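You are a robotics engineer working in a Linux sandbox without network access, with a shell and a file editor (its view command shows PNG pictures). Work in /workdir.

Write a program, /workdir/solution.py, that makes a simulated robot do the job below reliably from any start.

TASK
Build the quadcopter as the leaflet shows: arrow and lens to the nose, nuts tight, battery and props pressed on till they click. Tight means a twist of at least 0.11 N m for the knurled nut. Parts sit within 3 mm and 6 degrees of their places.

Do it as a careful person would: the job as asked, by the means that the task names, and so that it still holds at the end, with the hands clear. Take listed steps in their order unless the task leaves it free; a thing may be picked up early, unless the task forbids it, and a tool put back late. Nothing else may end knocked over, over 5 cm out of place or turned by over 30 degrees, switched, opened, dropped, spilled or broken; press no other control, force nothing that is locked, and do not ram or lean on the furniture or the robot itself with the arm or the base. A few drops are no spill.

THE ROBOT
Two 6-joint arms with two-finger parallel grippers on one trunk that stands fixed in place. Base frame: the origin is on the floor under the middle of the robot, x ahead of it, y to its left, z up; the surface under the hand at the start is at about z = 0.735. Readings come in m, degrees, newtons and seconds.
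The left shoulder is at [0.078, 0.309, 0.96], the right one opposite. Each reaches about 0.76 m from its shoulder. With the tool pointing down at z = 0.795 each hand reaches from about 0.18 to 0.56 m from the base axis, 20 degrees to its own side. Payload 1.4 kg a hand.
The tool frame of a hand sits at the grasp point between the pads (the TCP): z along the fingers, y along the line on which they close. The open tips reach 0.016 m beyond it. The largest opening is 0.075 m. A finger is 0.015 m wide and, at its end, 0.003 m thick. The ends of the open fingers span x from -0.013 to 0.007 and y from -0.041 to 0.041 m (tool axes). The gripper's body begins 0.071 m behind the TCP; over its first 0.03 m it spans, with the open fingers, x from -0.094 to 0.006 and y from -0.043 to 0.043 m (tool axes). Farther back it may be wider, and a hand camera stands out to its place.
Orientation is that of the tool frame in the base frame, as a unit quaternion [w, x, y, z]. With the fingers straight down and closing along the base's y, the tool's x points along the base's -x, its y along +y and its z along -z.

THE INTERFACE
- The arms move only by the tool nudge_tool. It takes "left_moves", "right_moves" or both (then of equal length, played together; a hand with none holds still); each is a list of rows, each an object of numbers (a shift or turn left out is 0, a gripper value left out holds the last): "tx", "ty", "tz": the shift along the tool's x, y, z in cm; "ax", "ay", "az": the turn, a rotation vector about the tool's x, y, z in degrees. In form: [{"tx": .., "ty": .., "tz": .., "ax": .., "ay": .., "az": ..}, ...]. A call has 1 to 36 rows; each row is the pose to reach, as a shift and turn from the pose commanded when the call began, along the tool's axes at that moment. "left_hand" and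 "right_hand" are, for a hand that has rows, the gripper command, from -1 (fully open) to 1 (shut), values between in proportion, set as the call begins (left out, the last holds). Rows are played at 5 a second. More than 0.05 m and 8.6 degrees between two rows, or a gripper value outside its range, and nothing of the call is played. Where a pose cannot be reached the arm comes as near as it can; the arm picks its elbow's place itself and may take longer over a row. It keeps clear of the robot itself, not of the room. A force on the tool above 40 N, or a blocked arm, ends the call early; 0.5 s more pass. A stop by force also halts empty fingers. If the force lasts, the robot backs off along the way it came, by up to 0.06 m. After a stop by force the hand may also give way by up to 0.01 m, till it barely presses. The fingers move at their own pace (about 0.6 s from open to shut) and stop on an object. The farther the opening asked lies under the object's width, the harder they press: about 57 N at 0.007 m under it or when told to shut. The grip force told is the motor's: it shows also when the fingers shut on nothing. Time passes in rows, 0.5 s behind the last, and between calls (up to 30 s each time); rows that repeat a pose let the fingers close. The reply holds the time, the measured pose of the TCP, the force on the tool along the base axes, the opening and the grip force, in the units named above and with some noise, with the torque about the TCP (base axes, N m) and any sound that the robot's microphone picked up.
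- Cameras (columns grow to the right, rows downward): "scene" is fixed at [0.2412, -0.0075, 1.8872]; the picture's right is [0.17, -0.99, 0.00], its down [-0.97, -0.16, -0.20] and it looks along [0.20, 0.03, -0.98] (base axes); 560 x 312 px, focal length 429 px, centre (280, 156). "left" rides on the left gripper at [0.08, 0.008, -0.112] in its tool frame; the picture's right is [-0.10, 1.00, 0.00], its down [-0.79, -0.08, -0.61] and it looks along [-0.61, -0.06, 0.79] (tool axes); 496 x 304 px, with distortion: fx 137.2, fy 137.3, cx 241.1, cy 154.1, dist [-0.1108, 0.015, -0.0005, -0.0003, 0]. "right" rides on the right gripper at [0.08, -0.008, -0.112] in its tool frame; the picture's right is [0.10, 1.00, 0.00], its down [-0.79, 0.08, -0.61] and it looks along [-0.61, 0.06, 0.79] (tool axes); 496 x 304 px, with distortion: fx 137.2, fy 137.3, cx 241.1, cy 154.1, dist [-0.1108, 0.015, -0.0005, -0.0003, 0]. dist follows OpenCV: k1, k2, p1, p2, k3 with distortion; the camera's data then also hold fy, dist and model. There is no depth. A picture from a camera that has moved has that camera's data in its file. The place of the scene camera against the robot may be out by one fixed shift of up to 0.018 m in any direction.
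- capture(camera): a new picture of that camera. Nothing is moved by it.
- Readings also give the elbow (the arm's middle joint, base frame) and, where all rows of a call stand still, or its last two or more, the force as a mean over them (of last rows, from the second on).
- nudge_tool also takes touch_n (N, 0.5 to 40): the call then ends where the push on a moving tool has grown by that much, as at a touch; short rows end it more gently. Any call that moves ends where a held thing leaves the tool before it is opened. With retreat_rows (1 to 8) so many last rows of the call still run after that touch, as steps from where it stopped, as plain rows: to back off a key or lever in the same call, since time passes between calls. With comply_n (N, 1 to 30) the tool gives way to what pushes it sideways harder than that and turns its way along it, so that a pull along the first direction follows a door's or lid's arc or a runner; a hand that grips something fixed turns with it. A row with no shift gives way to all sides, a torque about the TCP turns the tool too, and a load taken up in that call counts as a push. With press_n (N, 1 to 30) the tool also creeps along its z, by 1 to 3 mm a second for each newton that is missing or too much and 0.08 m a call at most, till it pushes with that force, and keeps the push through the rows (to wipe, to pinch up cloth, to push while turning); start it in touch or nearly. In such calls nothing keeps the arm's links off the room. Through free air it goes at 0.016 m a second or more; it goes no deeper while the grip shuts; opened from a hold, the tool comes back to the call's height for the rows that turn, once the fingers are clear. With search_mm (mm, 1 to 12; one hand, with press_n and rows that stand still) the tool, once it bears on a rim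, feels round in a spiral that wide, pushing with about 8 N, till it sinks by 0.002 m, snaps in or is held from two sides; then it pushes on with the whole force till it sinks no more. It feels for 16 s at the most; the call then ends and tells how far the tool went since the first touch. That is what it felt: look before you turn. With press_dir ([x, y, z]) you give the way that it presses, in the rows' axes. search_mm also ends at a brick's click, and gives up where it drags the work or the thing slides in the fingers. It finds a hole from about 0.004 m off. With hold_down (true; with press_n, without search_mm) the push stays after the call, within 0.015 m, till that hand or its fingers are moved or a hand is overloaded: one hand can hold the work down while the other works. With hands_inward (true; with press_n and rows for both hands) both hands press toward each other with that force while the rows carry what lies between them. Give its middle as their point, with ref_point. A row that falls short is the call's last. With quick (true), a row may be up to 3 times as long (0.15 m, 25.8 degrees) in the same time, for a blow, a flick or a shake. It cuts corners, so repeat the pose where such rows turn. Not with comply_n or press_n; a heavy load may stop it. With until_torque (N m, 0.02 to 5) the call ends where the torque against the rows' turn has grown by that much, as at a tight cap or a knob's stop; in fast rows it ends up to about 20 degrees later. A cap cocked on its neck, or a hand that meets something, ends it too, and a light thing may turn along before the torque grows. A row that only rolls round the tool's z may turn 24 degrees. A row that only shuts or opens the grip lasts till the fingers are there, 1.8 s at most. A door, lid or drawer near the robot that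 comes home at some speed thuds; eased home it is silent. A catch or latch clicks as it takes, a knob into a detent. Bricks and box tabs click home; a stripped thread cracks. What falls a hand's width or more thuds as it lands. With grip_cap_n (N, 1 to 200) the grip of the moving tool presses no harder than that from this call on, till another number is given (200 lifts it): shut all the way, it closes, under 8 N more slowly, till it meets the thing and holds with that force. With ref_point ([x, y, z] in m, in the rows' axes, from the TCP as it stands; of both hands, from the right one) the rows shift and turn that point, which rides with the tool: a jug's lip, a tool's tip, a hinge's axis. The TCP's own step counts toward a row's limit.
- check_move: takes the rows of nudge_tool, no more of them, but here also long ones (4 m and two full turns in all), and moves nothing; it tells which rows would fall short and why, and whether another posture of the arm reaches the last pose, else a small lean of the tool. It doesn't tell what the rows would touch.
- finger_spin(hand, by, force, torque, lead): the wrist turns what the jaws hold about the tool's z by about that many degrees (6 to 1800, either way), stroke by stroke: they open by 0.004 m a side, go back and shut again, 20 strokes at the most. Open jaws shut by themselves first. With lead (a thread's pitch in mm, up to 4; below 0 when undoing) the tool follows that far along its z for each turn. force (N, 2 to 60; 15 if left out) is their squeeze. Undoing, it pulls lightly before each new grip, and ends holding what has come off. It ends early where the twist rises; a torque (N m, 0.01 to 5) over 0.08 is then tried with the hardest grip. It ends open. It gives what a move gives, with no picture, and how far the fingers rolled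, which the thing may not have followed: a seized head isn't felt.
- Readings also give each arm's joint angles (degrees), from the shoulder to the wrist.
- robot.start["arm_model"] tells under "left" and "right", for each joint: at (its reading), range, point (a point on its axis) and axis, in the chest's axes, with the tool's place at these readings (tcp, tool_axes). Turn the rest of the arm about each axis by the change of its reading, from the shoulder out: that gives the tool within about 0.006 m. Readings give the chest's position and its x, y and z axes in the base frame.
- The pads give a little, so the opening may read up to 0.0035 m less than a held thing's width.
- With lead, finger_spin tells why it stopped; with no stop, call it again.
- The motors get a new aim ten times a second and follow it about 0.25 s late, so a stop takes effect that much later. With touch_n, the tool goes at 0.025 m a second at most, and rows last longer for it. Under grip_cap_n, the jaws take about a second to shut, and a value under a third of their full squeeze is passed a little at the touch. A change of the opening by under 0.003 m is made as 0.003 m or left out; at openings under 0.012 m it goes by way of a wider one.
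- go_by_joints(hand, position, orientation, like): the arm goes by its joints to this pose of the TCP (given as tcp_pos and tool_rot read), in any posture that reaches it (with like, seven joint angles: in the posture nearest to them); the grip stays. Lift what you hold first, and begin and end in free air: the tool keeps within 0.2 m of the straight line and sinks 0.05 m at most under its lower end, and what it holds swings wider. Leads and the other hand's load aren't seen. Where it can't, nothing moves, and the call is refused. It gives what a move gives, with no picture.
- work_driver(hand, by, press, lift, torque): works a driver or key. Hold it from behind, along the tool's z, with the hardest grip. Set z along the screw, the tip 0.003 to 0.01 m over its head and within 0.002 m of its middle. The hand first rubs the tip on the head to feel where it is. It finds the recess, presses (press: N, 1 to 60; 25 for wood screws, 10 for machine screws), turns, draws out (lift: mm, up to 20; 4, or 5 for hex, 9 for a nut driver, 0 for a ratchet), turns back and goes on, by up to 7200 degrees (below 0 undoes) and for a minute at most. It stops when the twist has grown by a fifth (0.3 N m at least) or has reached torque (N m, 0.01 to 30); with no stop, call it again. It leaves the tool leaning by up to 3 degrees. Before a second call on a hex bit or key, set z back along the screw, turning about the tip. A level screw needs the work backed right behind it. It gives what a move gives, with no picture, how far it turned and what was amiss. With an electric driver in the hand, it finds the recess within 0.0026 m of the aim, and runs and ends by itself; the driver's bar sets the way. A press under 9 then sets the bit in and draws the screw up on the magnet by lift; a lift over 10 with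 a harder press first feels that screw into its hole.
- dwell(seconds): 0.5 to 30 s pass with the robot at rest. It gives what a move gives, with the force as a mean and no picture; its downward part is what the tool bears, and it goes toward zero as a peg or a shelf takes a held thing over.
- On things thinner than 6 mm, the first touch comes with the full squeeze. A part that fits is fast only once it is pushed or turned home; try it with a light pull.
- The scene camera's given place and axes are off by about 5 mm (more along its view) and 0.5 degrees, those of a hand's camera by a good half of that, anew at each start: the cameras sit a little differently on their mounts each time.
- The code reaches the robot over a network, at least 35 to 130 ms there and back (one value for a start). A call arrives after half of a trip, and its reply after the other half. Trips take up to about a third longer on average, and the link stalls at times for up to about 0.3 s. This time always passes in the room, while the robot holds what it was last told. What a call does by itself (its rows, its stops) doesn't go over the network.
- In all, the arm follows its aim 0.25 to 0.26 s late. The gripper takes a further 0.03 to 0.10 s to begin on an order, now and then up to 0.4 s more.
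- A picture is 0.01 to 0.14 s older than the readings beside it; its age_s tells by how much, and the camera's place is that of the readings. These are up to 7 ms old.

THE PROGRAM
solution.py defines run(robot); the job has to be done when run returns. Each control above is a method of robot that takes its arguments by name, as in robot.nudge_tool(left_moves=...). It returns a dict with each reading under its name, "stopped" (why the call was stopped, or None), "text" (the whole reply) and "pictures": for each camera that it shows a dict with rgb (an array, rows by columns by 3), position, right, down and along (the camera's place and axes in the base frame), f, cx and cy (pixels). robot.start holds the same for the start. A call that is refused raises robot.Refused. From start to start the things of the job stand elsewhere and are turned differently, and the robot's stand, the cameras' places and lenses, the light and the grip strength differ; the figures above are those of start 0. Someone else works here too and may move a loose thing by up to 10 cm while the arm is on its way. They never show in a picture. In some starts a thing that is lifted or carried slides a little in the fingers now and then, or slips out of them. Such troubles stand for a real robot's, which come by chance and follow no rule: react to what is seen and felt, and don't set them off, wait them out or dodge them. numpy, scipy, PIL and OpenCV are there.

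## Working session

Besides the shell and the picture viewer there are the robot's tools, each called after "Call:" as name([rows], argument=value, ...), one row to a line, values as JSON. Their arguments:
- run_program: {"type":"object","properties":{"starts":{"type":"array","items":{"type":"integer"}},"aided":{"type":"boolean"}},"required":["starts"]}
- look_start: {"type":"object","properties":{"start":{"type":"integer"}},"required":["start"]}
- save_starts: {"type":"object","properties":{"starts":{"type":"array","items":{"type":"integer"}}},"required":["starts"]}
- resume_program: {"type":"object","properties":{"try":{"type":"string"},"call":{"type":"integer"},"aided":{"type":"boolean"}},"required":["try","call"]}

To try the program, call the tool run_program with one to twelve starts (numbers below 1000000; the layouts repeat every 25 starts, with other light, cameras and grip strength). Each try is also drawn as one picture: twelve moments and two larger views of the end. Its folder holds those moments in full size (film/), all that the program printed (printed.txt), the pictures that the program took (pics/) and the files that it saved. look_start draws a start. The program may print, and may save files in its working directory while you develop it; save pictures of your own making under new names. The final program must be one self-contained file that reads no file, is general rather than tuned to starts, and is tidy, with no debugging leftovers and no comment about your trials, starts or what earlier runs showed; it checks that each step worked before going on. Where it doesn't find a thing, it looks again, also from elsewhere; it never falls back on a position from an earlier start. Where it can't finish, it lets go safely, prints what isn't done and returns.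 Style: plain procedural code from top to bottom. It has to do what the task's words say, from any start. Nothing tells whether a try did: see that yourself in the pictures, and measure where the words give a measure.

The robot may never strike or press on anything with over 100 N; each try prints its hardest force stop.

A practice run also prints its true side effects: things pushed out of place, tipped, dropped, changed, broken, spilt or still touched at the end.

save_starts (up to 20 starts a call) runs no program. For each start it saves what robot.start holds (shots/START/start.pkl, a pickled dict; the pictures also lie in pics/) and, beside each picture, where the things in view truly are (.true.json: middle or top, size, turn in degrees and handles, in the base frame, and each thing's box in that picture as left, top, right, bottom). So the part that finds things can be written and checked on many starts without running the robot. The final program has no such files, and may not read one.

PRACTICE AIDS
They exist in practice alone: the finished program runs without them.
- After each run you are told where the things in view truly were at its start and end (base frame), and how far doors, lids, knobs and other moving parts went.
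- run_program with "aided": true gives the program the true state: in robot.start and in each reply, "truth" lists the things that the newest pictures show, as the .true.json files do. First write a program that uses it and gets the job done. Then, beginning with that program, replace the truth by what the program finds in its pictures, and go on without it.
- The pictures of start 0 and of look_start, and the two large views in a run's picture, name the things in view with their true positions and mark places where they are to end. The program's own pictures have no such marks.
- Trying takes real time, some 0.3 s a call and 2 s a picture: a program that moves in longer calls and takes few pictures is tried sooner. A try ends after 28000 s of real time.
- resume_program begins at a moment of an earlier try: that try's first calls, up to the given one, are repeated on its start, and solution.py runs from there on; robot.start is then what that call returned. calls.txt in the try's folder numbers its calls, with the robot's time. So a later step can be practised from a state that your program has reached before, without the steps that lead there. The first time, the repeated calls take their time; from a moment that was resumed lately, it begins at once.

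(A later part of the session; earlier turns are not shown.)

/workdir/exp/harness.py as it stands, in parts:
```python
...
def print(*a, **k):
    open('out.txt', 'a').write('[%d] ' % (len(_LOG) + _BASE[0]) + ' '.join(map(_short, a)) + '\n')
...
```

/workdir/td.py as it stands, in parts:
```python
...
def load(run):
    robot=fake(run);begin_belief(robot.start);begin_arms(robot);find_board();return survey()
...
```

```bash
cd /workdir && cat /tmp/lab.py; echo ------; cat /tmp/lab2.py; cat exp/harness.py | head -70; ls runs/028_start*/ | head -40
```

```text
import re,sys
exec(open('/workdir/dev.py').read())
dbg=lambda *a:None
def ratio(view,T,a):
    F=T@pose((0,0,.014),turn(0,a));h=14 if a%180==0 else 16
    pts=np.insert(np.mgrid[-20:21:1.,-7:8:1.].reshape(2,-1).T,2,h,1)*MM
    facing=unit(view['T'][:3,3]-carry(F,pts.mean(0)[None])[0])@F[:3,2]
    rgb=sample(view["image"],project(view,carry(F,pts[None])))[0];r=rgb[:,0]/(rgb[:,1]+.01)
    return facing,np.percentile(r,90),np.percentile(r,15)
for d in sorted(glob.glob('/workdir/runs/02[5-9]_*'))[int(sys.argv[1])::2]:
    run=d.split('/')[-1];m=re.search(r'\[(\d+)\] MARK battery',open(d+'/out.txt').read())
    if not m: continue
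    n=int(m.group(1))
    try:
        for k,view in enumerate(walk(run,n,n+7)):
            view=view[-1] if isinstance(view,tuple) else view
            T=place_of('battery');rs=[ratio(view,T,a) for a in (0,90,-90)]
            print(run[:3],run[9:],'%.2f'%view['fits'].get('battery',(0,0))[1],' | '.join('%.2f %.2f %.2f'%r for r in rs if r[0]>.15),flush=True);break
    except Exception as e: print(run,repr(e)[:80])
------
import re,sys
exec(open('/workdir/dev.py').read())
dbg=lambda *a:None
PATCH='''
OUT=[]
def patch_of(view,T):
    top=carry(T,np.insert(np.mgrid[-34:35,-14:15].T,2,28,-1)*MM)
    return float(unit(view['T'][:3,3]-top.mean((0,1)))@T[:3,2]),sample(view['image'],project(view,top))
'''
exec(PATCH)
part=int(sys.argv[1]);data=[]
for run in ['031_start211','031_start165','031_start169','031_start171','031_start203'][part::2]:
    g=rerun(run,patch=PATCH+'''
_ls=label_shows
def label_shows(view,T):
    f,p=patch_of(view,T)
    if f>.3: OUT.append((POS[0],f,p))
    return _ls(view,T)
''')
    data+=[(run[9:]+':%d'%c,f,p) for c,f,p in g['OUT']]
for d in sorted(glob.glob('/workdir/runs/02[5-9]_*'))[part::2]:
    run=d.split('/')[-1];m=re.search(r'\[(\d+)\] MARK battery',open(d+'/out.txt').read())
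    if not m: continue
    n=int(m.group(1))
    for c,view in walk(run,n,n+7):
        if view['fits'].get('battery',(0,0))[1]>.3: data.append(('U'+run[9:],*patch_of(view,place_of('battery'))))
        break
pickle.dump(data,open(f'/tmp/lab{part}.pkl','wb'))


# ======== development harness
import pickle, time, traceback, types, builtins, glob, os
_LOG = []
_T0 = time.time()
_BASE = [0]
TW = np.array([1e3] * 3 + [57.3] * 3)
def _short(x):
    if isinstance(x, (np.ndarray, tuple, list)): return '(' + ' '.join(_short(v) for v in x) + ')'
    return ('%.0f' if abs(x) > 20 else '%.1f' if abs(x) > 1 else '%.2f') % x if isinstance(x, (float, np.floating)) else str(x)
def print(*a, **k):
    open('out.txt', 'a').write('[%d] ' % (len(_LOG) + _BASE[0]) + ' '.join(map(_short, a)) + '\n')
dbg = lambda *a: print(*a)
def _pack(r):
    r = dict(r)
    if r.get('pictures'):
        r['pictures'] = {c: {**p, 'rgb': cv2.imencode('.png', p['rgb'])[1]} for c, p in r['pictures'].items()}
    return r
def _proxy(robot):
    def wrap(name):
        def call(**kw):
            t0 = time.time()
            if t0 - _T0 > 9300: raise RuntimeError('real-time cap of the practice harness')
            try: r = getattr(robot, name)(**kw)
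            except robot.Refused as e:
                _LOG.append((name, kw, str(e))); raise
            _LOG.append((name, kw, {**_pack(r), 'real': time.time() - t0}))
            for line in r.get('text', '').splitlines():
                if name != 'capture' and not line.startswith(('left_', 'right_', 'time_s', 'chest', 'stops so', 'left joints', 'right joints', 'truth')): print('TEXT', line[:170])
            return r
        return call
    return types.SimpleNamespace(start=robot.start, Refused=robot.Refused, **{n: wrap(n) for n in
        ('nudge_tool', 'capture', 'go_by_joints', 'check_move', 'finger_spin', 'dwell')})
def _key(r): return np.r_[r['time_s'] / 1000, r['left_tcp_pos'], r['right_tcp_pos']]
def mark(tag):
    if _LOG and _LOG[-1][0] == 'capture': note_reading(WORLD['robot'].dwell(seconds=.5))
    n = len(_LOG) + _BASE[0]
    things = {k: {a: b for a, b in t.items() if a != 'tops'} for k, t in THINGS.items()}
    pickle.dump((_key(WORLD['reading']), n, {k: v for k, v in WORLD.items() if k not in ('robot', 'bare', 'views', 'reading')}, ARMS, things), open('ck%d.pkl' % n, 'wb'))
    print('MARK', tag, 't=%.0f real=%.0f' % (WORLD['reading']['time_s'], time.time() - _T0))
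def resumed(robot):
    if robot.start['time_s'] < 1: return False
    cks = [(np.abs(pickle.load(open(f, 'rb'))[0] - _key(robot.start)).max(), f) for f in glob.glob('/workdir/runs/*/ck*.pkl')]
    d, f = min(cks); _, n, W, A, T = pickle.load(open(f, 'rb'))
    WORLD.update({'clicks': 0, **W}, robot=robot, views=[]); ARMS.update(A); THINGS.update(T); _BASE[0] = n
    note_reading(robot.start); print('RESUMED', f, d * 1e3); open('from.txt', 'w').write(f)
    return True
_run = run
def run(robot):
    np.set_printoptions(precision=2, suppress=True, linewidth=200)
    try: _run(_proxy(robot))
    except Exception: print(traceback.format_exc()); builtins.print(traceback.format_exc()[-600:])
    finally:
        pickle.dump((_pack(robot.start), _LOG), open('log.pkl', 'wb'))
        print('real %.0f s cpu %.0f s' % (time.time() - _T0, time.process_time()))
runs/028_start126/:
calls.txt
ck1252.pkl
ck1273.pkl
ck137.pkl
ck164.pkl
ck203.pkl
ck276.pkl
ck303.pkl
ck325.pkl
ck348.pkl
ck375.pkl
ck43.pkl
ck451.pkl
ck566.pkl
ck625.pkl
ck715.pkl
ck744.pkl
ck817.pkl
ck889.pkl
ck935.pkl
ck98.pkl
ck999.pkl
film
film.png
log.pkl
out.txt
pics
printed.txt
solution.py

runs/028_start130/:
calls.txt
ck113.pkl
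ck139.pkl
ck182.pkl
ck215.pkl
ck237.pkl
ck261.pkl
ck294.pkl
```

```bash
cd /workdir && python3 - <<'E'
import pickle,numpy as np
data=sum((pickle.load(open(f'/tmp/lab{i}.pkl','rb')) for i in (0,1)),[])
out=[]
for name,f,p in data:
    if not name.startswith('U'): continue
    p=np.asarray(p)
    q=p[8:21,8:61] if p.shape[0]==29 else p[8:61,8:21].transpose(1,0,2)
    red,green,_=q.T
    pale=np.percentile(red/(green+.01),75,axis=1)
    m,e=pale[13:40].mean(),np.r_[pale[:7],pale[-7:]].mean()
    out.append((m,m-e,f,name))
for o in sorted(out): print('%.2f %.2f facing %.2f %s'%o)
E
```

```text
0.78 0.39 facing 0.59 U142
0.79 0.49 facing 0.85 U157
0.79 0.46 facing 0.90 U172
0.79 0.43 facing 0.73 U150
0.79 0.54 facing 0.80 U155
0.79 0.59 facing 0.80 U130
0.79 0.44 facing 0.59 U153
0.79 0.39 facing 0.66 U166
0.79 0.33 facing 0.68 U141
0.79 0.42 facing 0.71 U137
0.80 0.51 facing 0.86 U132
0.80 0.55 facing 0.81 U136
0.80 0.49 facing 0.92 U147
0.80 0.51 facing 0.65 U128
0.80 0.46 facing 0.74 U140
0.80 0.46 facing 0.73 U175
0.81 0.45 facing 0.91 U122
0.81 0.49 facing 0.85 U182
0.81 0.45 facing 0.73 U165
0.81 0.35 facing 0.95 U134
0.81 0.36 facing 0.67 U151
0.81 0.35 facing 0.63 U133
0.81 0.45 facing 0.80 U135
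0.81 0.32 facing 0.58 U167
0.81 0.49 facing 0.80 U152
0.81 0.36 facing 0.60 U192
0.81 0.43 facing 0.72 U125
0.82 0.32 facing 0.77 U118
0.82 0.38 facing 0.66 U126
0.82 0.30 facing 0.62 U173
0.82 0.35 facing 0.72 U119
0.82 0.48 facing 0.80 U127
0.82 0.27 facing 0.72 U169
0.82 0.32 facing 0.72 U144
0.83 0.34 facing 0.76 U124
0.83 0.28 facing 0.71 U131
0.83 0.37 facing 0.78 U149
0.83 0.31 facing 0.97 U159
0.83 0.33 facing 0.96 U184
0.83 0.30 facing 0.64 U148
0.83 0.32 facing 0.72 U156
0.83 0.49 facing 0.77 U138
0.83 0.36 facing 0.78 U143
0.83 0.47 facing 0.80 U160
0.84 0.38 facing 0.75 U163
0.84 0.24 facing 0.74 U168
0.85 0.21 facing 0.60 U158
0.86 0.30 facing 0.35 U146
0.86 0.28 facing 0.48 U220
0.86 0.25 facing 0.33 U171
0.86 0.29 facing 0.47 U179
0.86 0.32 facing 0.48 U129
0.87 0.22 facing 0.55 U139
0.88 0.15 facing 0.57 U164
0.88 0.28 facing 0.45 U154
```

```bash
cd /workdir && cp solution.py final_033.py && rm -rf src_033 && cp -r src src_033
```

```text
(no output)
```

Call:
run_program(starts=[204,207,212,213,214,215,217,218,219,221,222,224])

```text
start 204: the program ran to its end; ended at 3392 s after 1334 calls; force stops 0; side effects: none; picture: runs/033_start204/film.png
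truly, at the start (base frame, m): motor arm middle [0.39, 0.448, 0.762], turned 94.0 degrees; motor arm middle [0.467, 0.355, 0.762], turned 90.0 degrees; motor arm middle [0.529, 0.355, 0.762], turned 90.0 degrees; motor arm middle [0.591, 0.355, 0.762], turned 90.0 degrees; arm clamp plate middle [0.435, 0.23, 0.757], turned -90.0 degrees; motor driver board middle [0.554, 0.198, 0.754], turned -96.0 degrees; autopilot board middle [0.636, 0.205, 0.754], turned -128.0 degrees; nose camera middle [0.703, 0.419, 0.758], turned -174.0 degrees; top deck middle [0.613, -0.128, 0.766], turned -3.0 degrees; knurled nut middle [0.379, -0.153, 0.753], turned 96.0 degrees; clip-in battery middle [0.632, -0.345, 0.761], turned 125.0 degrees; orange push-on prop middle [0.442, -0.429, 0.745], turned -10.0 degrees; green push-on prop middle [0.374, -0.293, 0.754], turned -60.0 degrees; orange push-on prop middle [0.421, -0.085, 0.754], turned -35.0 degrees; green push-on prop middle [0.446, -0.325, 0.757], turned -90.0 degrees; grey project board middle [0.555, 0.03, 0.745], turned -90.0 degrees
truly, at the end (base frame, m): motor arm middle [0.52, -0.03, 0.765], turned -132.0 degrees; motor arm middle [0.633, -0.024, 0.765], turned -42.0 degrees; motor arm middle [0.628, 0.088, 0.765], turned 48.0 degrees; motor arm middle [0.516, 0.083, 0.765], turned 137.0 degrees; arm clamp plate middle [0.574, 0.03, 0.756], turned -178.0 degrees; nose camera middle [0.511, 0.027, 0.762], turned -88.0 degrees; top deck middle [0.561, 0.03, 0.777], turned -88.0 degrees; knurled nut middle [0.602, 0.06, 0.793], turned -160.0 degrees; knurled nut middle [0.545, 0.057, 0.793], turned 55.0 degrees; clip-in battery middle [0.574, 0.03, 0.801], turned 92.0 degrees; orange push-on prop middle [0.476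, 0.12, 0.784], turned 138.0 degrees; green push-on prop middle [0.484, -0.07, 0.784], turned 48.0 degrees; orange push-on prop middle [0.673, -0.061, 0.784], turned 18.0 degrees; green push-on prop middle [0.665, 0.128, 0.784], turned 168.0 degrees; carbon arm middle [0.299, 0.734, 0.952], turned 3.0 degrees
The quadcopter is built.

start 207: the program ran to its end; ended at 3145 s after 1253 calls; force stops 0; side effects: none; picture: runs/033_start207/film.png
truly, at the start (base frame, m): motor arm middle [0.335, 0.186, 0.762], turned 151.0 degrees; motor arm middle [0.342, 0.341, 0.762], turned -147.0 degrees; motor arm middle [0.429, 0.205, 0.762], turned 90.0 degrees; motor arm middle [0.502, 0.287, 0.762], turned -91.0 degrees; arm clamp plate middle [0.335, 0.08, 0.757], turned -90.0 degrees; motor driver board middle [0.351, -0.041, 0.751], turned -81.0 degrees; autopilot board middle [0.536, -0.001, 0.751], turned 14.0 degrees; top deck middle [0.542, -0.33, 0.766], turned -90.0 degrees; knurled nut middle [0.333, -0.193, 0.753], turned 125.0 degrees; knurled nut middle [0.295, -0.032, 0.753], turned -150.0 degrees; knurled nut middle [0.285, -0.577, 0.743], turned 0.0 degrees; knurled nut middle [0.271, -0.323, 0.753], turned 178.0 degrees; clip-in battery middle [0.492, -0.518, 0.761], turned -17.0 degrees; orange push-on prop middle [0.261, -0.452, 0.754], turned -87.0 degrees; green push-on prop middle [0.31, -0.281, 0.754], turned 0.0 degrees; orange push-on prop middle [0.484, -0.263, 0.754], turned 174.0 degrees
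truly, at the end (base frame, m): motor arm middle [0.529, -0.179, 0.765], turned -48.0 degrees; motor arm middle [0.416, -0.174, 0.765], turned -137.0 degrees; motor arm middle [0.534, -0.066, 0.765], turned 43.0 degrees; motor arm middle [0.422, -0.061, 0.765], turned 133.0 degrees; arm clamp plate middle [0.475, -0.12, 0.756], turned 177.0 degrees; motor driver board middle [0.475, -0.12, 0.762], turned 177.0 degrees; autopilot board middle [0.475, -0.12, 0.77], turned -93.0 degrees; nose camera middle [0.412, -0.117, 0.762], turned -93.0 degrees; top deck middle [0.462, -0.119, 0.777], turned -93.0 degrees; knurled nut middle [0.506, -0.092, 0.793], turned 107.0 degrees; knurled nut middle [0.448, -0.09, 0.793], turned 157.0 degrees; knurled nut middle [0.445, -0.148, 0.793], turned -71.0 degrees; clip-in battery middle [0.475, -0.12, 0.801], turned 88.0 degrees; orange push-on prop middle [0.385, -0.021, 0.784], turned 132.0 degrees; green push-on prop middle [0.574, -0.029, 0.784], turned -136.0 degrees; orange push-on prop middle [0.566, -0.219, 0.784], turned 163.0 degrees
The quadcopter is built.

start 212: the program ran to its end; ended at 2597 s after 1054 calls; force stops 0; side effects: none; picture: runs/033_start212/film.png
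truly, at the start (base frame, m): motor arm middle [0.365, 0.358, 0.762], turned -90.0 degrees; motor arm middle [0.417, 0.255, 0.762], turned 90.0 degrees; motor arm middle [0.479, 0.255, 0.762], turned 90.0 degrees; motor arm middle [0.541, 0.255, 0.762], turned 90.0 degrees; arm clamp plate middle [0.385, 0.13, 0.757], turned -90.0 degrees; motor driver board middle [0.39, 0.046, 0.751], turned -18.0 degrees; autopilot board middle [0.614, 0.335, 0.751], turned -175.0 degrees; top deck middle [0.534, -0.262, 0.766], turned -70.0 degrees; knurled nut middle [0.328, -0.318, 0.753], turned -157.0 degrees; knurled nut middle [0.338, -0.166, 0.753], turned 161.0 degrees; clip-in battery middle [0.567, -0.377, 0.761], turned 136.0 degrees; orange push-on prop middle [0.327, -0.462, 0.754], turned -124.0 degrees; green push-on prop middle [0.442, -0.425, 0.757], turned -90.0 degrees; orange push-on prop middle [0.483, -0.152, 0.754], turned -15.0 degrees; green push-on prop middle [0.408, -0.296, 0.754], turned 87.0 degrees; grey project board middle [0.505, -0.07, 0.745], turned -90.0 degrees
truly, at the end (base frame, m): motor arm middle [0.467, -0.124, 0.765], turned -137.0 degrees; motor arm middle [0.584, -0.016, 0.765], turned 42.0 degrees; motor arm middle [0.579, -0.129, 0.765], turned -47.0 degrees; motor arm middle [0.47, -0.011, 0.765], turned 133.0 degrees; arm clamp plate middle [0.525, -0.07, 0.756], turned 178.0 degrees; nose camera middle [0.462, -0.067, 0.762], turned -92.0 degrees; top deck middle [0.512, -0.069, 0.777], turned -92.0 degrees; knurled nut middle [0.497, -0.04, 0.793], turned 111.0 degrees; knurled nut middle [0.555, -0.042, 0.793], turned -140.0 degrees; clip-in battery middle [0.525, -0.07, 0.801], turned 89.0 degrees; orange push-on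 prop middle [0.434, 0.028, 0.784], turned 133.0 degrees; green push-on prop middle [0.428, -0.161, 0.784], turned 43.0 degrees; orange push-on prop middle [0.616, -0.168, 0.784], turned 13.0 degrees; green push-on prop middle [0.624, 0.02, 0.784], turned 162.0 degrees; carbon arm middle [0.249, 0.634, 0.952], turned 3.0 degrees; racing drone middle [0.458, 0.731, 0.963], turned -2.0 degrees
The quadcopter is built.

start 213: the program ran to its end; ended at 2763 s after 1198 calls; force stops 0; side effects: none; picture: runs/033_start213/film.png
truly, at the start (base frame, m): motor arm middle [0.355, 0.255, 0.762], turned 90.0 degrees; motor arm middle [0.398, 0.255, 0.762], turned 91.0 degrees; motor arm middle [0.478, 0.296, 0.762], turned 102.0 degrees; motor arm middle [0.556, 0.399, 0.762], turned -102.0 degrees; arm clamp plate middle [0.385, 0.13, 0.757], turned -90.0 degrees; motor driver board middle [0.45, -0.151, 0.753], turned 137.0 degrees; autopilot board middle [0.559, 0.01, 0.751], turned -102.0 degrees; nose camera middle [0.587, 0.188, 0.758], turned -27.0 degrees; top deck middle [0.592, -0.28, 0.766], turned -90.0 degrees; knurled nut middle [0.361, -0.117, 0.753], turned 166.0 degrees; knurled nut middle [0.474, -0.207, 0.753], turned 152.0 degrees; knurled nut middle [0.509, -0.323, 0.753], turned 151.0 degrees; clip-in battery middle [0.568, -0.372, 0.761], turned 104.0 degrees; orange push-on prop middle [0.317, -0.29, 0.754], turned 75.0 degrees; green push-on prop middle [0.438, -0.463, 0.754], turned 96.0 degrees; orange push-on prop middle [0.534, -0.512, 0.754], turned 109.0 degrees
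truly, at the end (base frame, m): motor arm middle [0.579, -0.129, 0.765], turned -47.0 degrees; motor arm middle [0.584, -0.016, 0.765], turned 43.0 degrees; motor arm middle [0.47, -0.012, 0.765], turned 133.0 degrees; motor arm middle [0.467, -0.125, 0.765], turned -136.0 degrees; arm clamp plate middle [0.525, -0.07, 0.756], turned 178.0 degrees; motor driver board middle [0.525, -0.07, 0.762], turned 88.0 degrees; autopilot board middle [0.525, -0.07, 0.77], turned -92.0 degrees; nose camera middle [0.462, -0.068, 0.762], turned -92.0 degrees; top deck middle [0.512, -0.07, 0.777], turned -92.0 degrees; knurled nut middle [0.495, -0.098, 0.793], turned 161.0 degrees; knurled nut middle [0.555, -0.042, 0.793], turned 99.0 degrees; knurled nut middle [0.553, -0.1, 0.793], turned -166.0 degrees; knurled nut middle [0.497, -0.04, 0.793], turned 170.0 degrees; clip-in battery middle [0.525, -0.07, 0.801], turned 88.0 degrees; orange push-on prop middle [0.616, -0.168, 0.784], turned -16.0 degrees; green push-on prop middle [0.428, -0.162, 0.784], turned 43.0 degrees
The quadcopter is built.

start 214: the program ran to its end; ended at 3055 s after 1253 calls; force stops 0; side effects: none; picture: runs/033_start214/film.png
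truly, at the start (base frame, m): motor arm middle [0.365, 0.33, 0.762], turned 82.0 degrees; motor arm middle [0.467, 0.305, 0.762], turned 90.0 degrees; motor arm middle [0.595, 0.279, 0.762], turned -164.0 degrees; motor arm middle [0.648, 0.398, 0.762], turned -161.0 degrees; arm clamp plate middle [0.435, 0.18, 0.757], turned -90.0 degrees; motor driver board middle [0.428, -0.023, 0.751], turned -178.0 degrees; autopilot board middle [0.59, 0.205, 0.753], turned -132.0 degrees; nose camera middle [0.601, 0.091, 0.758], turned 168.0 degrees; top deck middle [0.593, -0.23, 0.766], turned -2.0 degrees; knurled nut middle [0.415, -0.121, 0.753], turned 20.0 degrees; knurled nut middle [0.38, -0.465, 0.753], turned 126.0 degrees; knurled nut middle [0.351, -0.083, 0.741], turned 27.0 degrees; clip-in battery middle [0.648, -0.451, 0.761], turned 94.0 degrees; orange push-on prop middle [0.505, -0.467, 0.754], turned 172.0 degrees; green push-on prop middle [0.532, -0.147, 0.754], turned -92.0 degrees; orange push-on prop middle [0.538, -0.375, 0.757], turned -90.0 degrees
truly, at the end (base frame, m): motor arm middle [0.516, 0.034, 0.765], turned 138.0 degrees; motor arm middle [0.634, -0.074, 0.765], turned -43.0 degrees; motor arm middle [0.63, 0.039, 0.765], turned 47.0 degrees; motor arm middle [0.521, -0.079, 0.765], turned -132.0 degrees; arm clamp plate middle [0.575, -0.019, 0.756], turned -88.0 degrees; nose camera middle [0.511, -0.022, 0.762], turned -88.0 degrees; top deck middle [0.562, -0.02, 0.777], turned -88.0 degrees; knurled nut middle [0.603, 0.01, 0.793], turned 131.0 degrees; knurled nut middle [0.545, 0.008, 0.793], turned -4.0 degrees; clip-in battery middle [0.575, -0.02, 0.801], turned 92.0 degrees; orange push-on prop middle [0.475, 0.07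, 0.784], turned -41.0 degrees; green push-on prop middle [0.666, 0.078, 0.784], turned -178.0 degrees; orange push-on prop middle [0.673, -0.111, 0.784], turned 0.0 degrees; green push-on prop middle [0.485, -0.119, 0.784], turned 48.0 degrees
The quadcopter is built.

start 215: the program ran to its end; ended at 2788 s after 1175 calls; force stops 0; side effects: none; picture: runs/033_start215/film.png
truly, at the start (base frame, m): motor arm middle [0.309, 0.389, 0.762], turned -85.0 degrees; motor arm middle [0.427, 0.32, 0.762], turned -85.0 degrees; motor arm middle [0.413, 0.474, 0.746], turned -175.0 degrees; motor arm middle [0.664, 0.381, 0.762], turned 172.0 degrees; arm clamp plate middle [0.385, 0.18, 0.757], turned -90.0 degrees; motor driver board middle [0.373, 0.05, 0.751], turned -66.0 degrees; autopilot board middle [0.545, 0.151, 0.754], turned 7.0 degrees; nose camera middle [0.59, 0.07, 0.758], turned -62.0 degrees; top deck middle [0.546, -0.234, 0.766], turned -170.0 degrees; knurled nut middle [0.475, -0.202, 0.753], turned 47.0 degrees; clip-in battery middle [0.565, -0.455, 0.761], turned 133.0 degrees; orange push-on prop middle [0.325, -0.363, 0.754], turned 95.0 degrees; green push-on prop middle [0.411, -0.349, 0.754], turned -80.0 degrees; orange push-on prop middle [0.488, -0.375, 0.757], turned -90.0 degrees; green push-on prop middle [0.382, -0.461, 0.754], turned 1.0 degrees; grey project board middle [0.505, -0.02, 0.745], turned -90.0 degrees
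truly, at the end (base frame, m): motor arm middle [0.583, 0.034, 0.765], turned 43.0 degrees; motor arm middle [0.579, -0.079, 0.765], turned -47.0 degrees; motor arm middle [0.466, -0.075, 0.765], turned -136.0 degrees; motor arm middle [0.47, 0.038, 0.765], turned 133.0 degrees; arm clamp plate middle [0.525, -0.02, 0.756], turned 177.0 degrees; nose camera middle [0.461, -0.017, 0.762], turned -92.0 degrees; top deck middle [0.512, -0.02, 0.777], turned -92.0 degrees; knurled nut middle [0.497, 0.01, 0.793], turned -81.0 degrees; knurled nut middle [0.555, 0.008, 0.793], turned 0.0 degrees; clip-in battery middle [0.525, -0.02, 0.801], turned 88.0 degrees; orange push-on prop middle [0.433, 0.078, 0.784], turned 133.0 degrees; green push-on prop middle [0.623, 0.07, 0.784], turned 163.0 degrees; orange push-on prop middle [0.616, -0.118, 0.784], turned -1.0 degrees; green push-on prop middle [0.427, -0.112, 0.784], turned 43.0 degrees; racing drone middle [0.458, 0.781, 0.963], turned -2.0 degrees
The quadcopter is built.

start 217: the program ran to its end; ended at 3139 s after 1181 calls; force stops 0; side effects: none; picture: runs/033_start217/film.png
truly, at the start (base frame, m): motor arm middle [0.405, 0.305, 0.762], turned 90.0 degrees; motor arm middle [0.462, 0.36, 0.762], turned 94.0 degrees; motor arm middle [0.567, 0.281, 0.762], turned -170.0 degrees; motor arm middle [0.673, 0.435, 0.762], turned -130.0 degrees; arm clamp plate middle [0.435, 0.18, 0.757], turned -90.0 degrees; motor driver board middle [0.581, 0.093, 0.751], turned 127.0 degrees; autopilot board middle [0.64, 0.17, 0.755], turned -16.0 degrees; nose camera middle [0.611, 0.334, 0.758], turned -107.0 degrees; top deck middle [0.626, -0.213, 0.766], turned -177.0 degrees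; knurled nut middle [0.486, -0.085, 0.753], turned -57.0 degrees; clip-in battery middle [0.624, -0.439, 0.761], turned -114.0 degrees; orange push-on prop middle [0.376, -0.462, 0.754], turned -67.0 degrees; green push-on prop middle [0.486, -0.354, 0.754], turned -74.0 degrees; orange push-on prop middle [0.538, -0.375, 0.757], turned -90.0 degrees; green push-on prop middle [0.402, -0.295, 0.754], turned -103.0 degrees; carbon arm middle [0.299, 0.684, 0.952], turned 3.0 degrees
truly, at the end (base frame, m): motor arm middle [0.634, 0.034, 0.765], turned 42.0 degrees; motor arm middle [0.52, 0.039, 0.765], turned 133.0 degrees; motor arm middle [0.629, -0.078, 0.765], turned -47.0 degrees; motor arm middle [0.516, -0.074, 0.765], turned -137.0 degrees; arm clamp plate middle [0.575, -0.02, 0.756], turned -93.0 degrees; nose camera middle [0.511, -0.017, 0.762], turned -92.0 degrees; top deck middle [0.562, -0.019, 0.777], turned -93.0 degrees; knurled nut middle [0.605, 0.008, 0.793], turned 110.0 degrees; knurled nut middle [0.547, 0.01, 0.793], turned 24.0 degrees; knurled nut middle [0.545, -0.048, 0.793], turned -53.0 degrees; knurled nut middle [0.603, -0.05, 0.793], turned -26.0 degrees; clip-in battery middle [0.575, -0.02, 0.801], turned -92.0 degrees; orange push-on prop middle [0.667, -0.117, 0.784], turned 14.0 degrees; green push-on prop middle [0.477, -0.111, 0.784], turned 43.0 degrees; orange push-on prop middle [0.483, 0.078, 0.784], turned 134.0 degrees; green push-on prop middle [0.674, 0.069, 0.784], turned 11.0 degrees
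The quadcopter is built.

start 218: the program ran to its end; ended at 2982 s after 1268 calls; force stops 0; side effects: none; picture: runs/033_start218/film.png
truly, at the start (base frame, m): motor arm middle [0.305, 0.255, 0.762], turned 90.0 degrees; motor arm middle [0.367, 0.255, 0.762], turned 90.0 degrees; motor arm middle [0.429, 0.255, 0.762], turned 90.0 degrees; motor arm middle [0.534, 0.364, 0.762], turned -156.0 degrees; arm clamp plate middle [0.335, 0.13, 0.757], turned -90.0 degrees; motor driver board middle [0.352, -0.042, 0.751], turned -148.0 degrees; autopilot board middle [0.505, 0.044, 0.751], turned -137.0 degrees; nose camera middle [0.546, 0.203, 0.758], turned 112.0 degrees; top deck middle [0.542, -0.28, 0.766], turned -90.0 degrees; knurled nut middle [0.481, -0.201, 0.753], turned 145.0 degrees; knurled nut middle [0.271, -0.12, 0.753], turned 132.0 degrees; knurled nut middle [0.353, -0.163, 0.753], turned 65.0 degrees; knurled nut middle [0.282, -0.209, 0.753], turned 105.0 degrees; clip-in battery middle [0.547, -0.484, 0.761], turned 176.0 degrees; orange push-on prop middle [0.278, -0.45, 0.754], turned -75.0 degrees; green push-on prop middle [0.385, -0.268, 0.754], turned 2.0 degrees
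truly, at the end (base frame, m): motor arm middle [0.417, -0.016, 0.765], turned 138.0 degrees; motor arm middle [0.53, -0.011, 0.765], turned 47.0 degrees; motor arm middle [0.534, -0.124, 0.765], turned -43.0 degrees; motor arm middle [0.421, -0.128, 0.765], turned -133.0 degrees; arm clamp plate middle [0.476, -0.07, 0.756], turned -178.0 degrees; motor driver board middle [0.476, -0.069, 0.762], turned -178.0 degrees; autopilot board middle [0.476, -0.07, 0.77], turned -88.0 degrees; nose camera middle [0.412, -0.072, 0.762], turned -88.0 degrees; top deck middle [0.463, -0.07, 0.777], turned -88.0 degrees; knurled nut middle [0.503, -0.04, 0.793], turned -172.0 degrees; knurled nut middle [0.445, -0.042, 0.793], turned 61.0 degrees; knurled nut middle [0.506, -0.097, 0.793], turned 14.0 degrees; knurled nut middle [0.448, -0.1, 0.793], turned 2.0 degrees; clip-in battery middle [0.476, -0.07, 0.801], turned -88.0 degrees; orange push-on prop middle [0.573, -0.161, 0.784], turned 167.0 degrees; green push-on prop middle [0.566, 0.029, 0.784], turned 153.0 degrees
The quadcopter is built.

start 219: the program ran to its end; ended at 2968 s after 1285 calls; force stops 0; side effects: none; picture: runs/033_start219/film.png
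truly, at the start (base frame, m): motor arm middle [0.488, 0.39, 0.762], turned -22.0 degrees; motor arm middle [0.417, 0.255, 0.762], turned 90.0 degrees; motor arm middle [0.495, 0.27, 0.762], turned 91.0 degrees; motor arm middle [0.541, 0.255, 0.762], turned 90.0 degrees; arm clamp plate middle [0.385, 0.13, 0.757], turned -90.0 degrees; motor driver board middle [0.424, -0.166, 0.751], turned -104.0 degrees; autopilot board middle [0.565, 0.13, 0.757], turned -90.0 degrees; nose camera middle [0.56, 0.027, 0.758], turned 59.0 degrees; top deck middle [0.592, -0.28, 0.766], turned -90.0 degrees; knurled nut middle [0.396, -0.063, 0.753], turned -45.0 degrees; knurled nut middle [0.454, -0.28, 0.753], turned 3.0 degrees; knurled nut middle [0.3, -0.175, 0.743], turned -89.0 degrees; knurled nut middle [0.341, -0.136, 0.753], turned -45.0 degrees; clip-in battery middle [0.568, -0.352, 0.761], turned -90.0 degrees; orange push-on prop middle [0.315, -0.506, 0.754], turned -89.0 degrees; green push-on prop middle [0.506, -0.248, 0.754], turned 90.0 degrees
truly, at the end (base frame, m): motor arm middle [0.465, -0.124, 0.765], turned -137.0 degrees; motor arm middle [0.579, -0.129, 0.765], turned -47.0 degrees; motor arm middle [0.47, -0.011, 0.765], turned 133.0 degrees; motor arm middle [0.584, -0.017, 0.765], turned 42.0 degrees; arm clamp plate middle [0.525, -0.07, 0.756], turned 177.0 degrees; motor driver board middle [0.525, -0.07, 0.762], turned 177.0 degrees; autopilot board middle [0.525, -0.07, 0.77], turned -93.0 degrees; nose camera middle [0.462, -0.067, 0.762], turned -93.0 degrees; top deck middle [0.512, -0.069, 0.777], turned -93.0 degrees; knurled nut middle [0.553, -0.1, 0.793], turned -18.0 degrees; knurled nut middle [0.495, -0.098, 0.793],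 turned -36.0 degrees; knurled nut middle [0.497, -0.04, 0.793], turned 162.0 degrees; knurled nut middle [0.555, -0.042, 0.793], turned -139.0 degrees; clip-in battery middle [0.525, -0.07, 0.801], turned -92.0 degrees; orange push-on prop middle [0.433, 0.028, 0.784], turned 133.0 degrees; green push-on prop middle [0.625, 0.019, 0.784], turned 146.0 degrees
The quadcopter is built.

start 221: the program ran to its end; ended at 3619 s after 1467 calls; force stops 0; side effects: none; picture: runs/033_start221/film.png
truly, at the start (base frame, m): motor arm middle [0.43, 0.278, 0.762], turned 78.0 degrees; motor arm middle [0.517, 0.255, 0.762], turned 90.0 degrees; motor arm middle [0.579, 0.255, 0.762], turned 90.0 degrees; motor arm middle [0.752, 0.325, 0.762], turned -28.0 degrees; arm clamp plate middle [0.485, 0.13, 0.757], turned -90.0 degrees; motor driver board middle [0.43, -0.019, 0.751], turned 167.0 degrees; autopilot board middle [0.688, 0.155, 0.754], turned -2.0 degrees; nose camera middle [0.693, 0.239, 0.758], turned -69.0 degrees; top deck middle [0.65, -0.179, 0.766], turned -101.0 degrees; knurled nut middle [0.527, -0.255, 0.753], turned -98.0 degrees; knurled nut middle [0.458, -0.095, 0.753], turned 77.0 degrees; knurled nut middle [0.501, -0.187, 0.753], turned -24.0 degrees; clip-in battery middle [0.689, -0.378, 0.761], turned 137.0 degrees; orange push-on prop middle [0.45, -0.425, 0.757], turned -90.0 degrees; green push-on prop middle [0.542, -0.425, 0.757], turned -90.0 degrees; orange push-on prop middle [0.588, -0.425, 0.757], turned -90.0 degrees
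truly, at the end (base frame, m): motor arm middle [0.558, -0.015, 0.765], turned 135.0 degrees; motor arm middle [0.672, -0.016, 0.765], turned 43.0 degrees; motor arm middle [0.67, -0.129, 0.765], turned -46.0 degrees; motor arm middle [0.558, -0.127, 0.765], turned -135.0 degrees; arm clamp plate middle [0.615, -0.072, 0.756], turned -91.0 degrees; motor driver board middle [0.614, -0.071, 0.762], turned 89.0 degrees; autopilot board middle [0.614, -0.071, 0.77], turned -91.0 degrees; nose camera middle [0.551, -0.071, 0.762], turned -90.0 degrees; top deck middle [0.602, -0.071, 0.777], turned -90.0 degrees; knurled nut middle [0.585, -0.042, 0.793], turned -126.0 degrees; knurled nut middle [0.643, -0.043, 0.793], turned 96.0 degrees; knurled nut middle [0.585, -0.1, 0.793], turned -37.0 degrees; knurled nut middle [0.643, -0.101, 0.793], turned -60.0 degrees; clip-in battery middle [0.615, -0.071, 0.801], turned 89.0 degrees; orange push-on prop middle [0.52, 0.024, 0.784], turned 30.0 degrees; green push-on prop middle [0.519, -0.165, 0.784], turned 44.0 degrees
The quadcopter is built.

start 222: the program ran to its end; ended at 3766 s after 1499 calls; force stops 0; side effects: none; picture: runs/033_start222/film.png
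truly, at the start (base frame, m): motor arm middle [0.301, 0.562, 0.759], turned -115.0 degrees; motor arm middle [0.367, 0.405, 0.762], turned 90.0 degrees; motor arm middle [0.429, 0.405, 0.762], turned 90.0 degrees; motor arm middle [0.468, 0.533, 0.762], turned -28.0 degrees; arm clamp plate middle [0.335, 0.28, 0.757], turned -90.0 degrees; motor driver board middle [0.31, 0.125, 0.751], turned 101.0 degrees; autopilot board middle [0.535, 0.313, 0.754], turned 105.0 degrees; nose camera middle [0.551, 0.447, 0.758], turned -21.0 degrees; top deck middle [0.542, -0.13, 0.766], turned -90.0 degrees; knurled nut middle [0.399, -0.361, 0.753], turned 174.0 degrees; knurled nut middle [0.408, -0.097, 0.753], turned -8.0 degrees; knurled nut middle [0.272, -0.116, 0.753], turned -145.0 degrees; knurled nut middle [0.251, 0.126, 0.741], turned 110.0 degrees; clip-in battery middle [0.54, -0.226, 0.761], turned -180.0 degrees; orange push-on prop middle [0.291, -0.355, 0.754], turned -111.0 degrees; green push-on prop middle [0.357, -0.193, 0.754], turned 92.0 degrees
truly, at the end (base frame, m): motor arm middle [0.415, 0.134, 0.765], turned 137.0 degrees; motor arm middle [0.534, 0.027, 0.765], turned -42.0 degrees; motor arm middle [0.529, 0.138, 0.765], turned 47.0 degrees; motor arm middle [0.421, 0.02, 0.765], turned -131.0 degrees; arm clamp plate middle [0.474, 0.08, 0.756], turned 3.0 degrees; motor driver board middle [0.475, 0.08, 0.762], turned -177.0 degrees; autopilot board middle [0.474, 0.08, 0.77], turned -87.0 degrees; nose camera middle [0.411, 0.078, 0.762], turned -87.0 degrees; top deck middle [0.461, 0.08, 0.777], turned -87.0 degrees; knurled nut middle [0.447, 0.05, 0.793], turned 146.0 degrees; knurled nut middle [0.502, 0.11, 0.793], turned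 15.0 degrees; knurled nut middle [0.505, 0.052, 0.793], turned -66.0 degrees; knurled nut middle [0.444, 0.108, 0.793], turned 159.0 degrees; clip-in battery middle [0.474, 0.08, 0.801], turned 93.0 degrees; orange push-on prop middle [0.376, 0.171, 0.784], turned 138.0 degrees; green push-on prop middle [0.385, -0.02, 0.784], turned 48.0 degrees
The quadcopter is built.

start 224: the program ran to its end; ended at 2748 s after 1179 calls; force stops 0; side effects: none; picture: runs/033_start224/film.png
truly, at the start (base frame, m): motor arm middle [0.341, 0.426, 0.762], turned -6.0 degrees; motor arm middle [0.377, 0.346, 0.762], turned -4.0 degrees; motor arm middle [0.46, 0.084, 0.762], turned 161.0 degrees; motor arm middle [0.491, 0.305, 0.762], turned 90.0 degrees; arm clamp plate middle [0.335, 0.18, 0.757], turned -90.0 degrees; motor driver board middle [0.307, -0.032, 0.751], turned 32.0 degrees; autopilot board middle [0.579, 0.359, 0.751], turned 130.0 degrees; nose camera middle [0.543, 0.216, 0.758], turned 133.0 degrees; top deck middle [0.533, -0.282, 0.766], turned 2.0 degrees; knurled nut middle [0.268, 0.03, 0.753], turned -31.0 degrees; knurled nut middle [0.275, -0.223, 0.753], turned -150.0 degrees; knurled nut middle [0.266, -0.127, 0.753], turned -177.0 degrees; clip-in battery middle [0.514, -0.456, 0.761], turned -13.0 degrees; orange push-on prop middle [0.3, -0.375, 0.757], turned -90.0 degrees; green push-on prop middle [0.392, -0.375, 0.757], turned -90.0 degrees; orange push-on prop middle [0.319, -0.468, 0.754], turned -5.0 degrees
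truly, at the end (base frame, m): motor arm middle [0.42, 0.039, 0.765], turned 133.0 degrees; motor arm middle [0.416, -0.075, 0.765], turned -136.0 degrees; motor arm middle [0.535, 0.033, 0.765], turned 42.0 degrees; motor arm middle [0.529, -0.079, 0.765], turned -47.0 degrees; arm clamp plate middle [0.476, -0.02, 0.756], turned 177.0 degrees; nose camera middle [0.412, -0.017, 0.762], turned -93.0 degrees; top deck middle [0.463, -0.019, 0.777], turned -93.0 degrees; knurled nut middle [0.445, -0.048, 0.793], turned 156.0 degrees; knurled nut middle [0.447, 0.01, 0.793], turned -24.0 degrees; knurled nut middle [0.505, 0.008, 0.793], turned -110.0 degrees; clip-in battery middle [0.476, -0.02, 0.801], turned 87.0 degrees; orange push-on prop middle [0.565, -0.118, 0.784], turned 13.0 degrees; green push-on prop middle [0.377, -0.112, 0.784], turned 44.0 degrees; orange push-on prop middle [0.384, 0.079, 0.784], turned 134.0 degrees; green push-on prop middle [0.575, 0.069, 0.784], turned -18.0 degrees; carbon arm middle [0.199, 0.684, 0.952], turned 3.0 degrees
The quadcopter is built.
```

```bash
cd /workdir; ls runs/033_start221 runs/033_start221/film; ls runs/033_start221/pics | wc -l; ls runs/033_start221/pics | tail -8; head -c 1500 runs/033_start221/calls.txt; echo; tail -n 12 runs/033_start221/calls.txt | cut -c1-300; cat runs/033_start221/printed.txt
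```

```text
runs/033_start221:
calls.txt
film
film.png
pics
printed.txt
solution.py

runs/033_start221/film:
00_0s.png
01_50s.png
02_177s.png
03_282s.png
04_563s.png
05_867s.png
06_1198s.png
07_1494s.png
08_2047s.png
09_2523s.png
10_3268s.png
11_3619s.png
588
975_right.json
975_right.png
977_right.json
977_right.png
988_right.json
988_right.png
990_right.json
990_right.png
1 0.8 s go_by_joints
2 1.6 s go_by_joints
3 4.8 s nudge_tool
4 5.6 s go_by_joints
5 10.6 s nudge_tool
6 10.6 s capture
7 16.6 s nudge_tool
8 17.6 s go_by_joints
9 22.0 s nudge_tool
10 22.1 s capture
11 25.9 s nudge_tool
12 26.0 s capture
13 29.3 s nudge_tool
14 29.4 s capture
15 32.8 s nudge_tool
16 32.9 s capture
17 36.1 s nudge_tool
18 36.2 s capture
19 39.6 s nudge_tool
20 39.7 s capture
21 43.0 s nudge_tool
22 43.0 s capture
23 46.7 s nudge_tool
24 46.8 s capture
25 50.5 s nudge_tool
26 51.2 s go_by_joints
27 56.4 s nudge_tool
28 56.5 s capture
29 59.8 s nudge_tool
30 59.8 s capture
31 63.5 s nudge_tool
32 63.6 s capture
33 67.5 s nudge_tool
34 67.6 s capture
35 71.5 s nudge_tool
36 71.5 s capture
37 75.0 s nudge_tool
38 75.0 s capture
39 78.9 s nudge_tool
40 78.9 s capture
41 82.4 s nudge_tool
42 82.5 s capture
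43 108.2 s nudge_tool
44 108.9 s go_by_joints
45 113.7 s nudge_tool
46 113.8 s capture
47 117.0 s nudge_tool
48 117.3 s capture
49 119.7 s nudge_tool
50 122.6 s nudge_tool
51 123.6 s nudge_tool
52 125.6 s nudge_tool
53 125.6 s capture
54 128.9 s nudge_tool
55 131.7 s nudge_tool
56 133.7 s nudge_tool
57 136.6 s nudge_tool
58 136.7 s capture
59 148.9 s nudge_tool
60 149.7 s go_by_joints
61 154.7 s nudge_tool
62 154.7 s capture
63 157.9 s nudge_tool
64 158.0 s capture
65 160.6 s nudge_tool
66 163.6 s nudge_tool
67 164.6 s nudge_tool
68 166.6 s nudge_tool
69 166.6 s capture
70 169.9 s nudge_tool
71 172.4 s nudge_tool
72 174.4 s nudge_tool
73 177.4 s nudge_tool
74 177.
1456 3592.6 s nudge_tool
1457 3593.4 s go_by_joints
1458 3597.9 s nudge_tool
1459 3598.0 s capture
1460 3602.3 s nudge_tool
1461 3602.3 s capture
1462 3607.1 s nudge_tool
1463 3607.2 s capture
1464 3611.7 s nudge_tool
1465 3611.7 s capture
1466 3614.1 s nudge_tool
1467 3618.7 s nudge_tool
The quadcopter is built.
```

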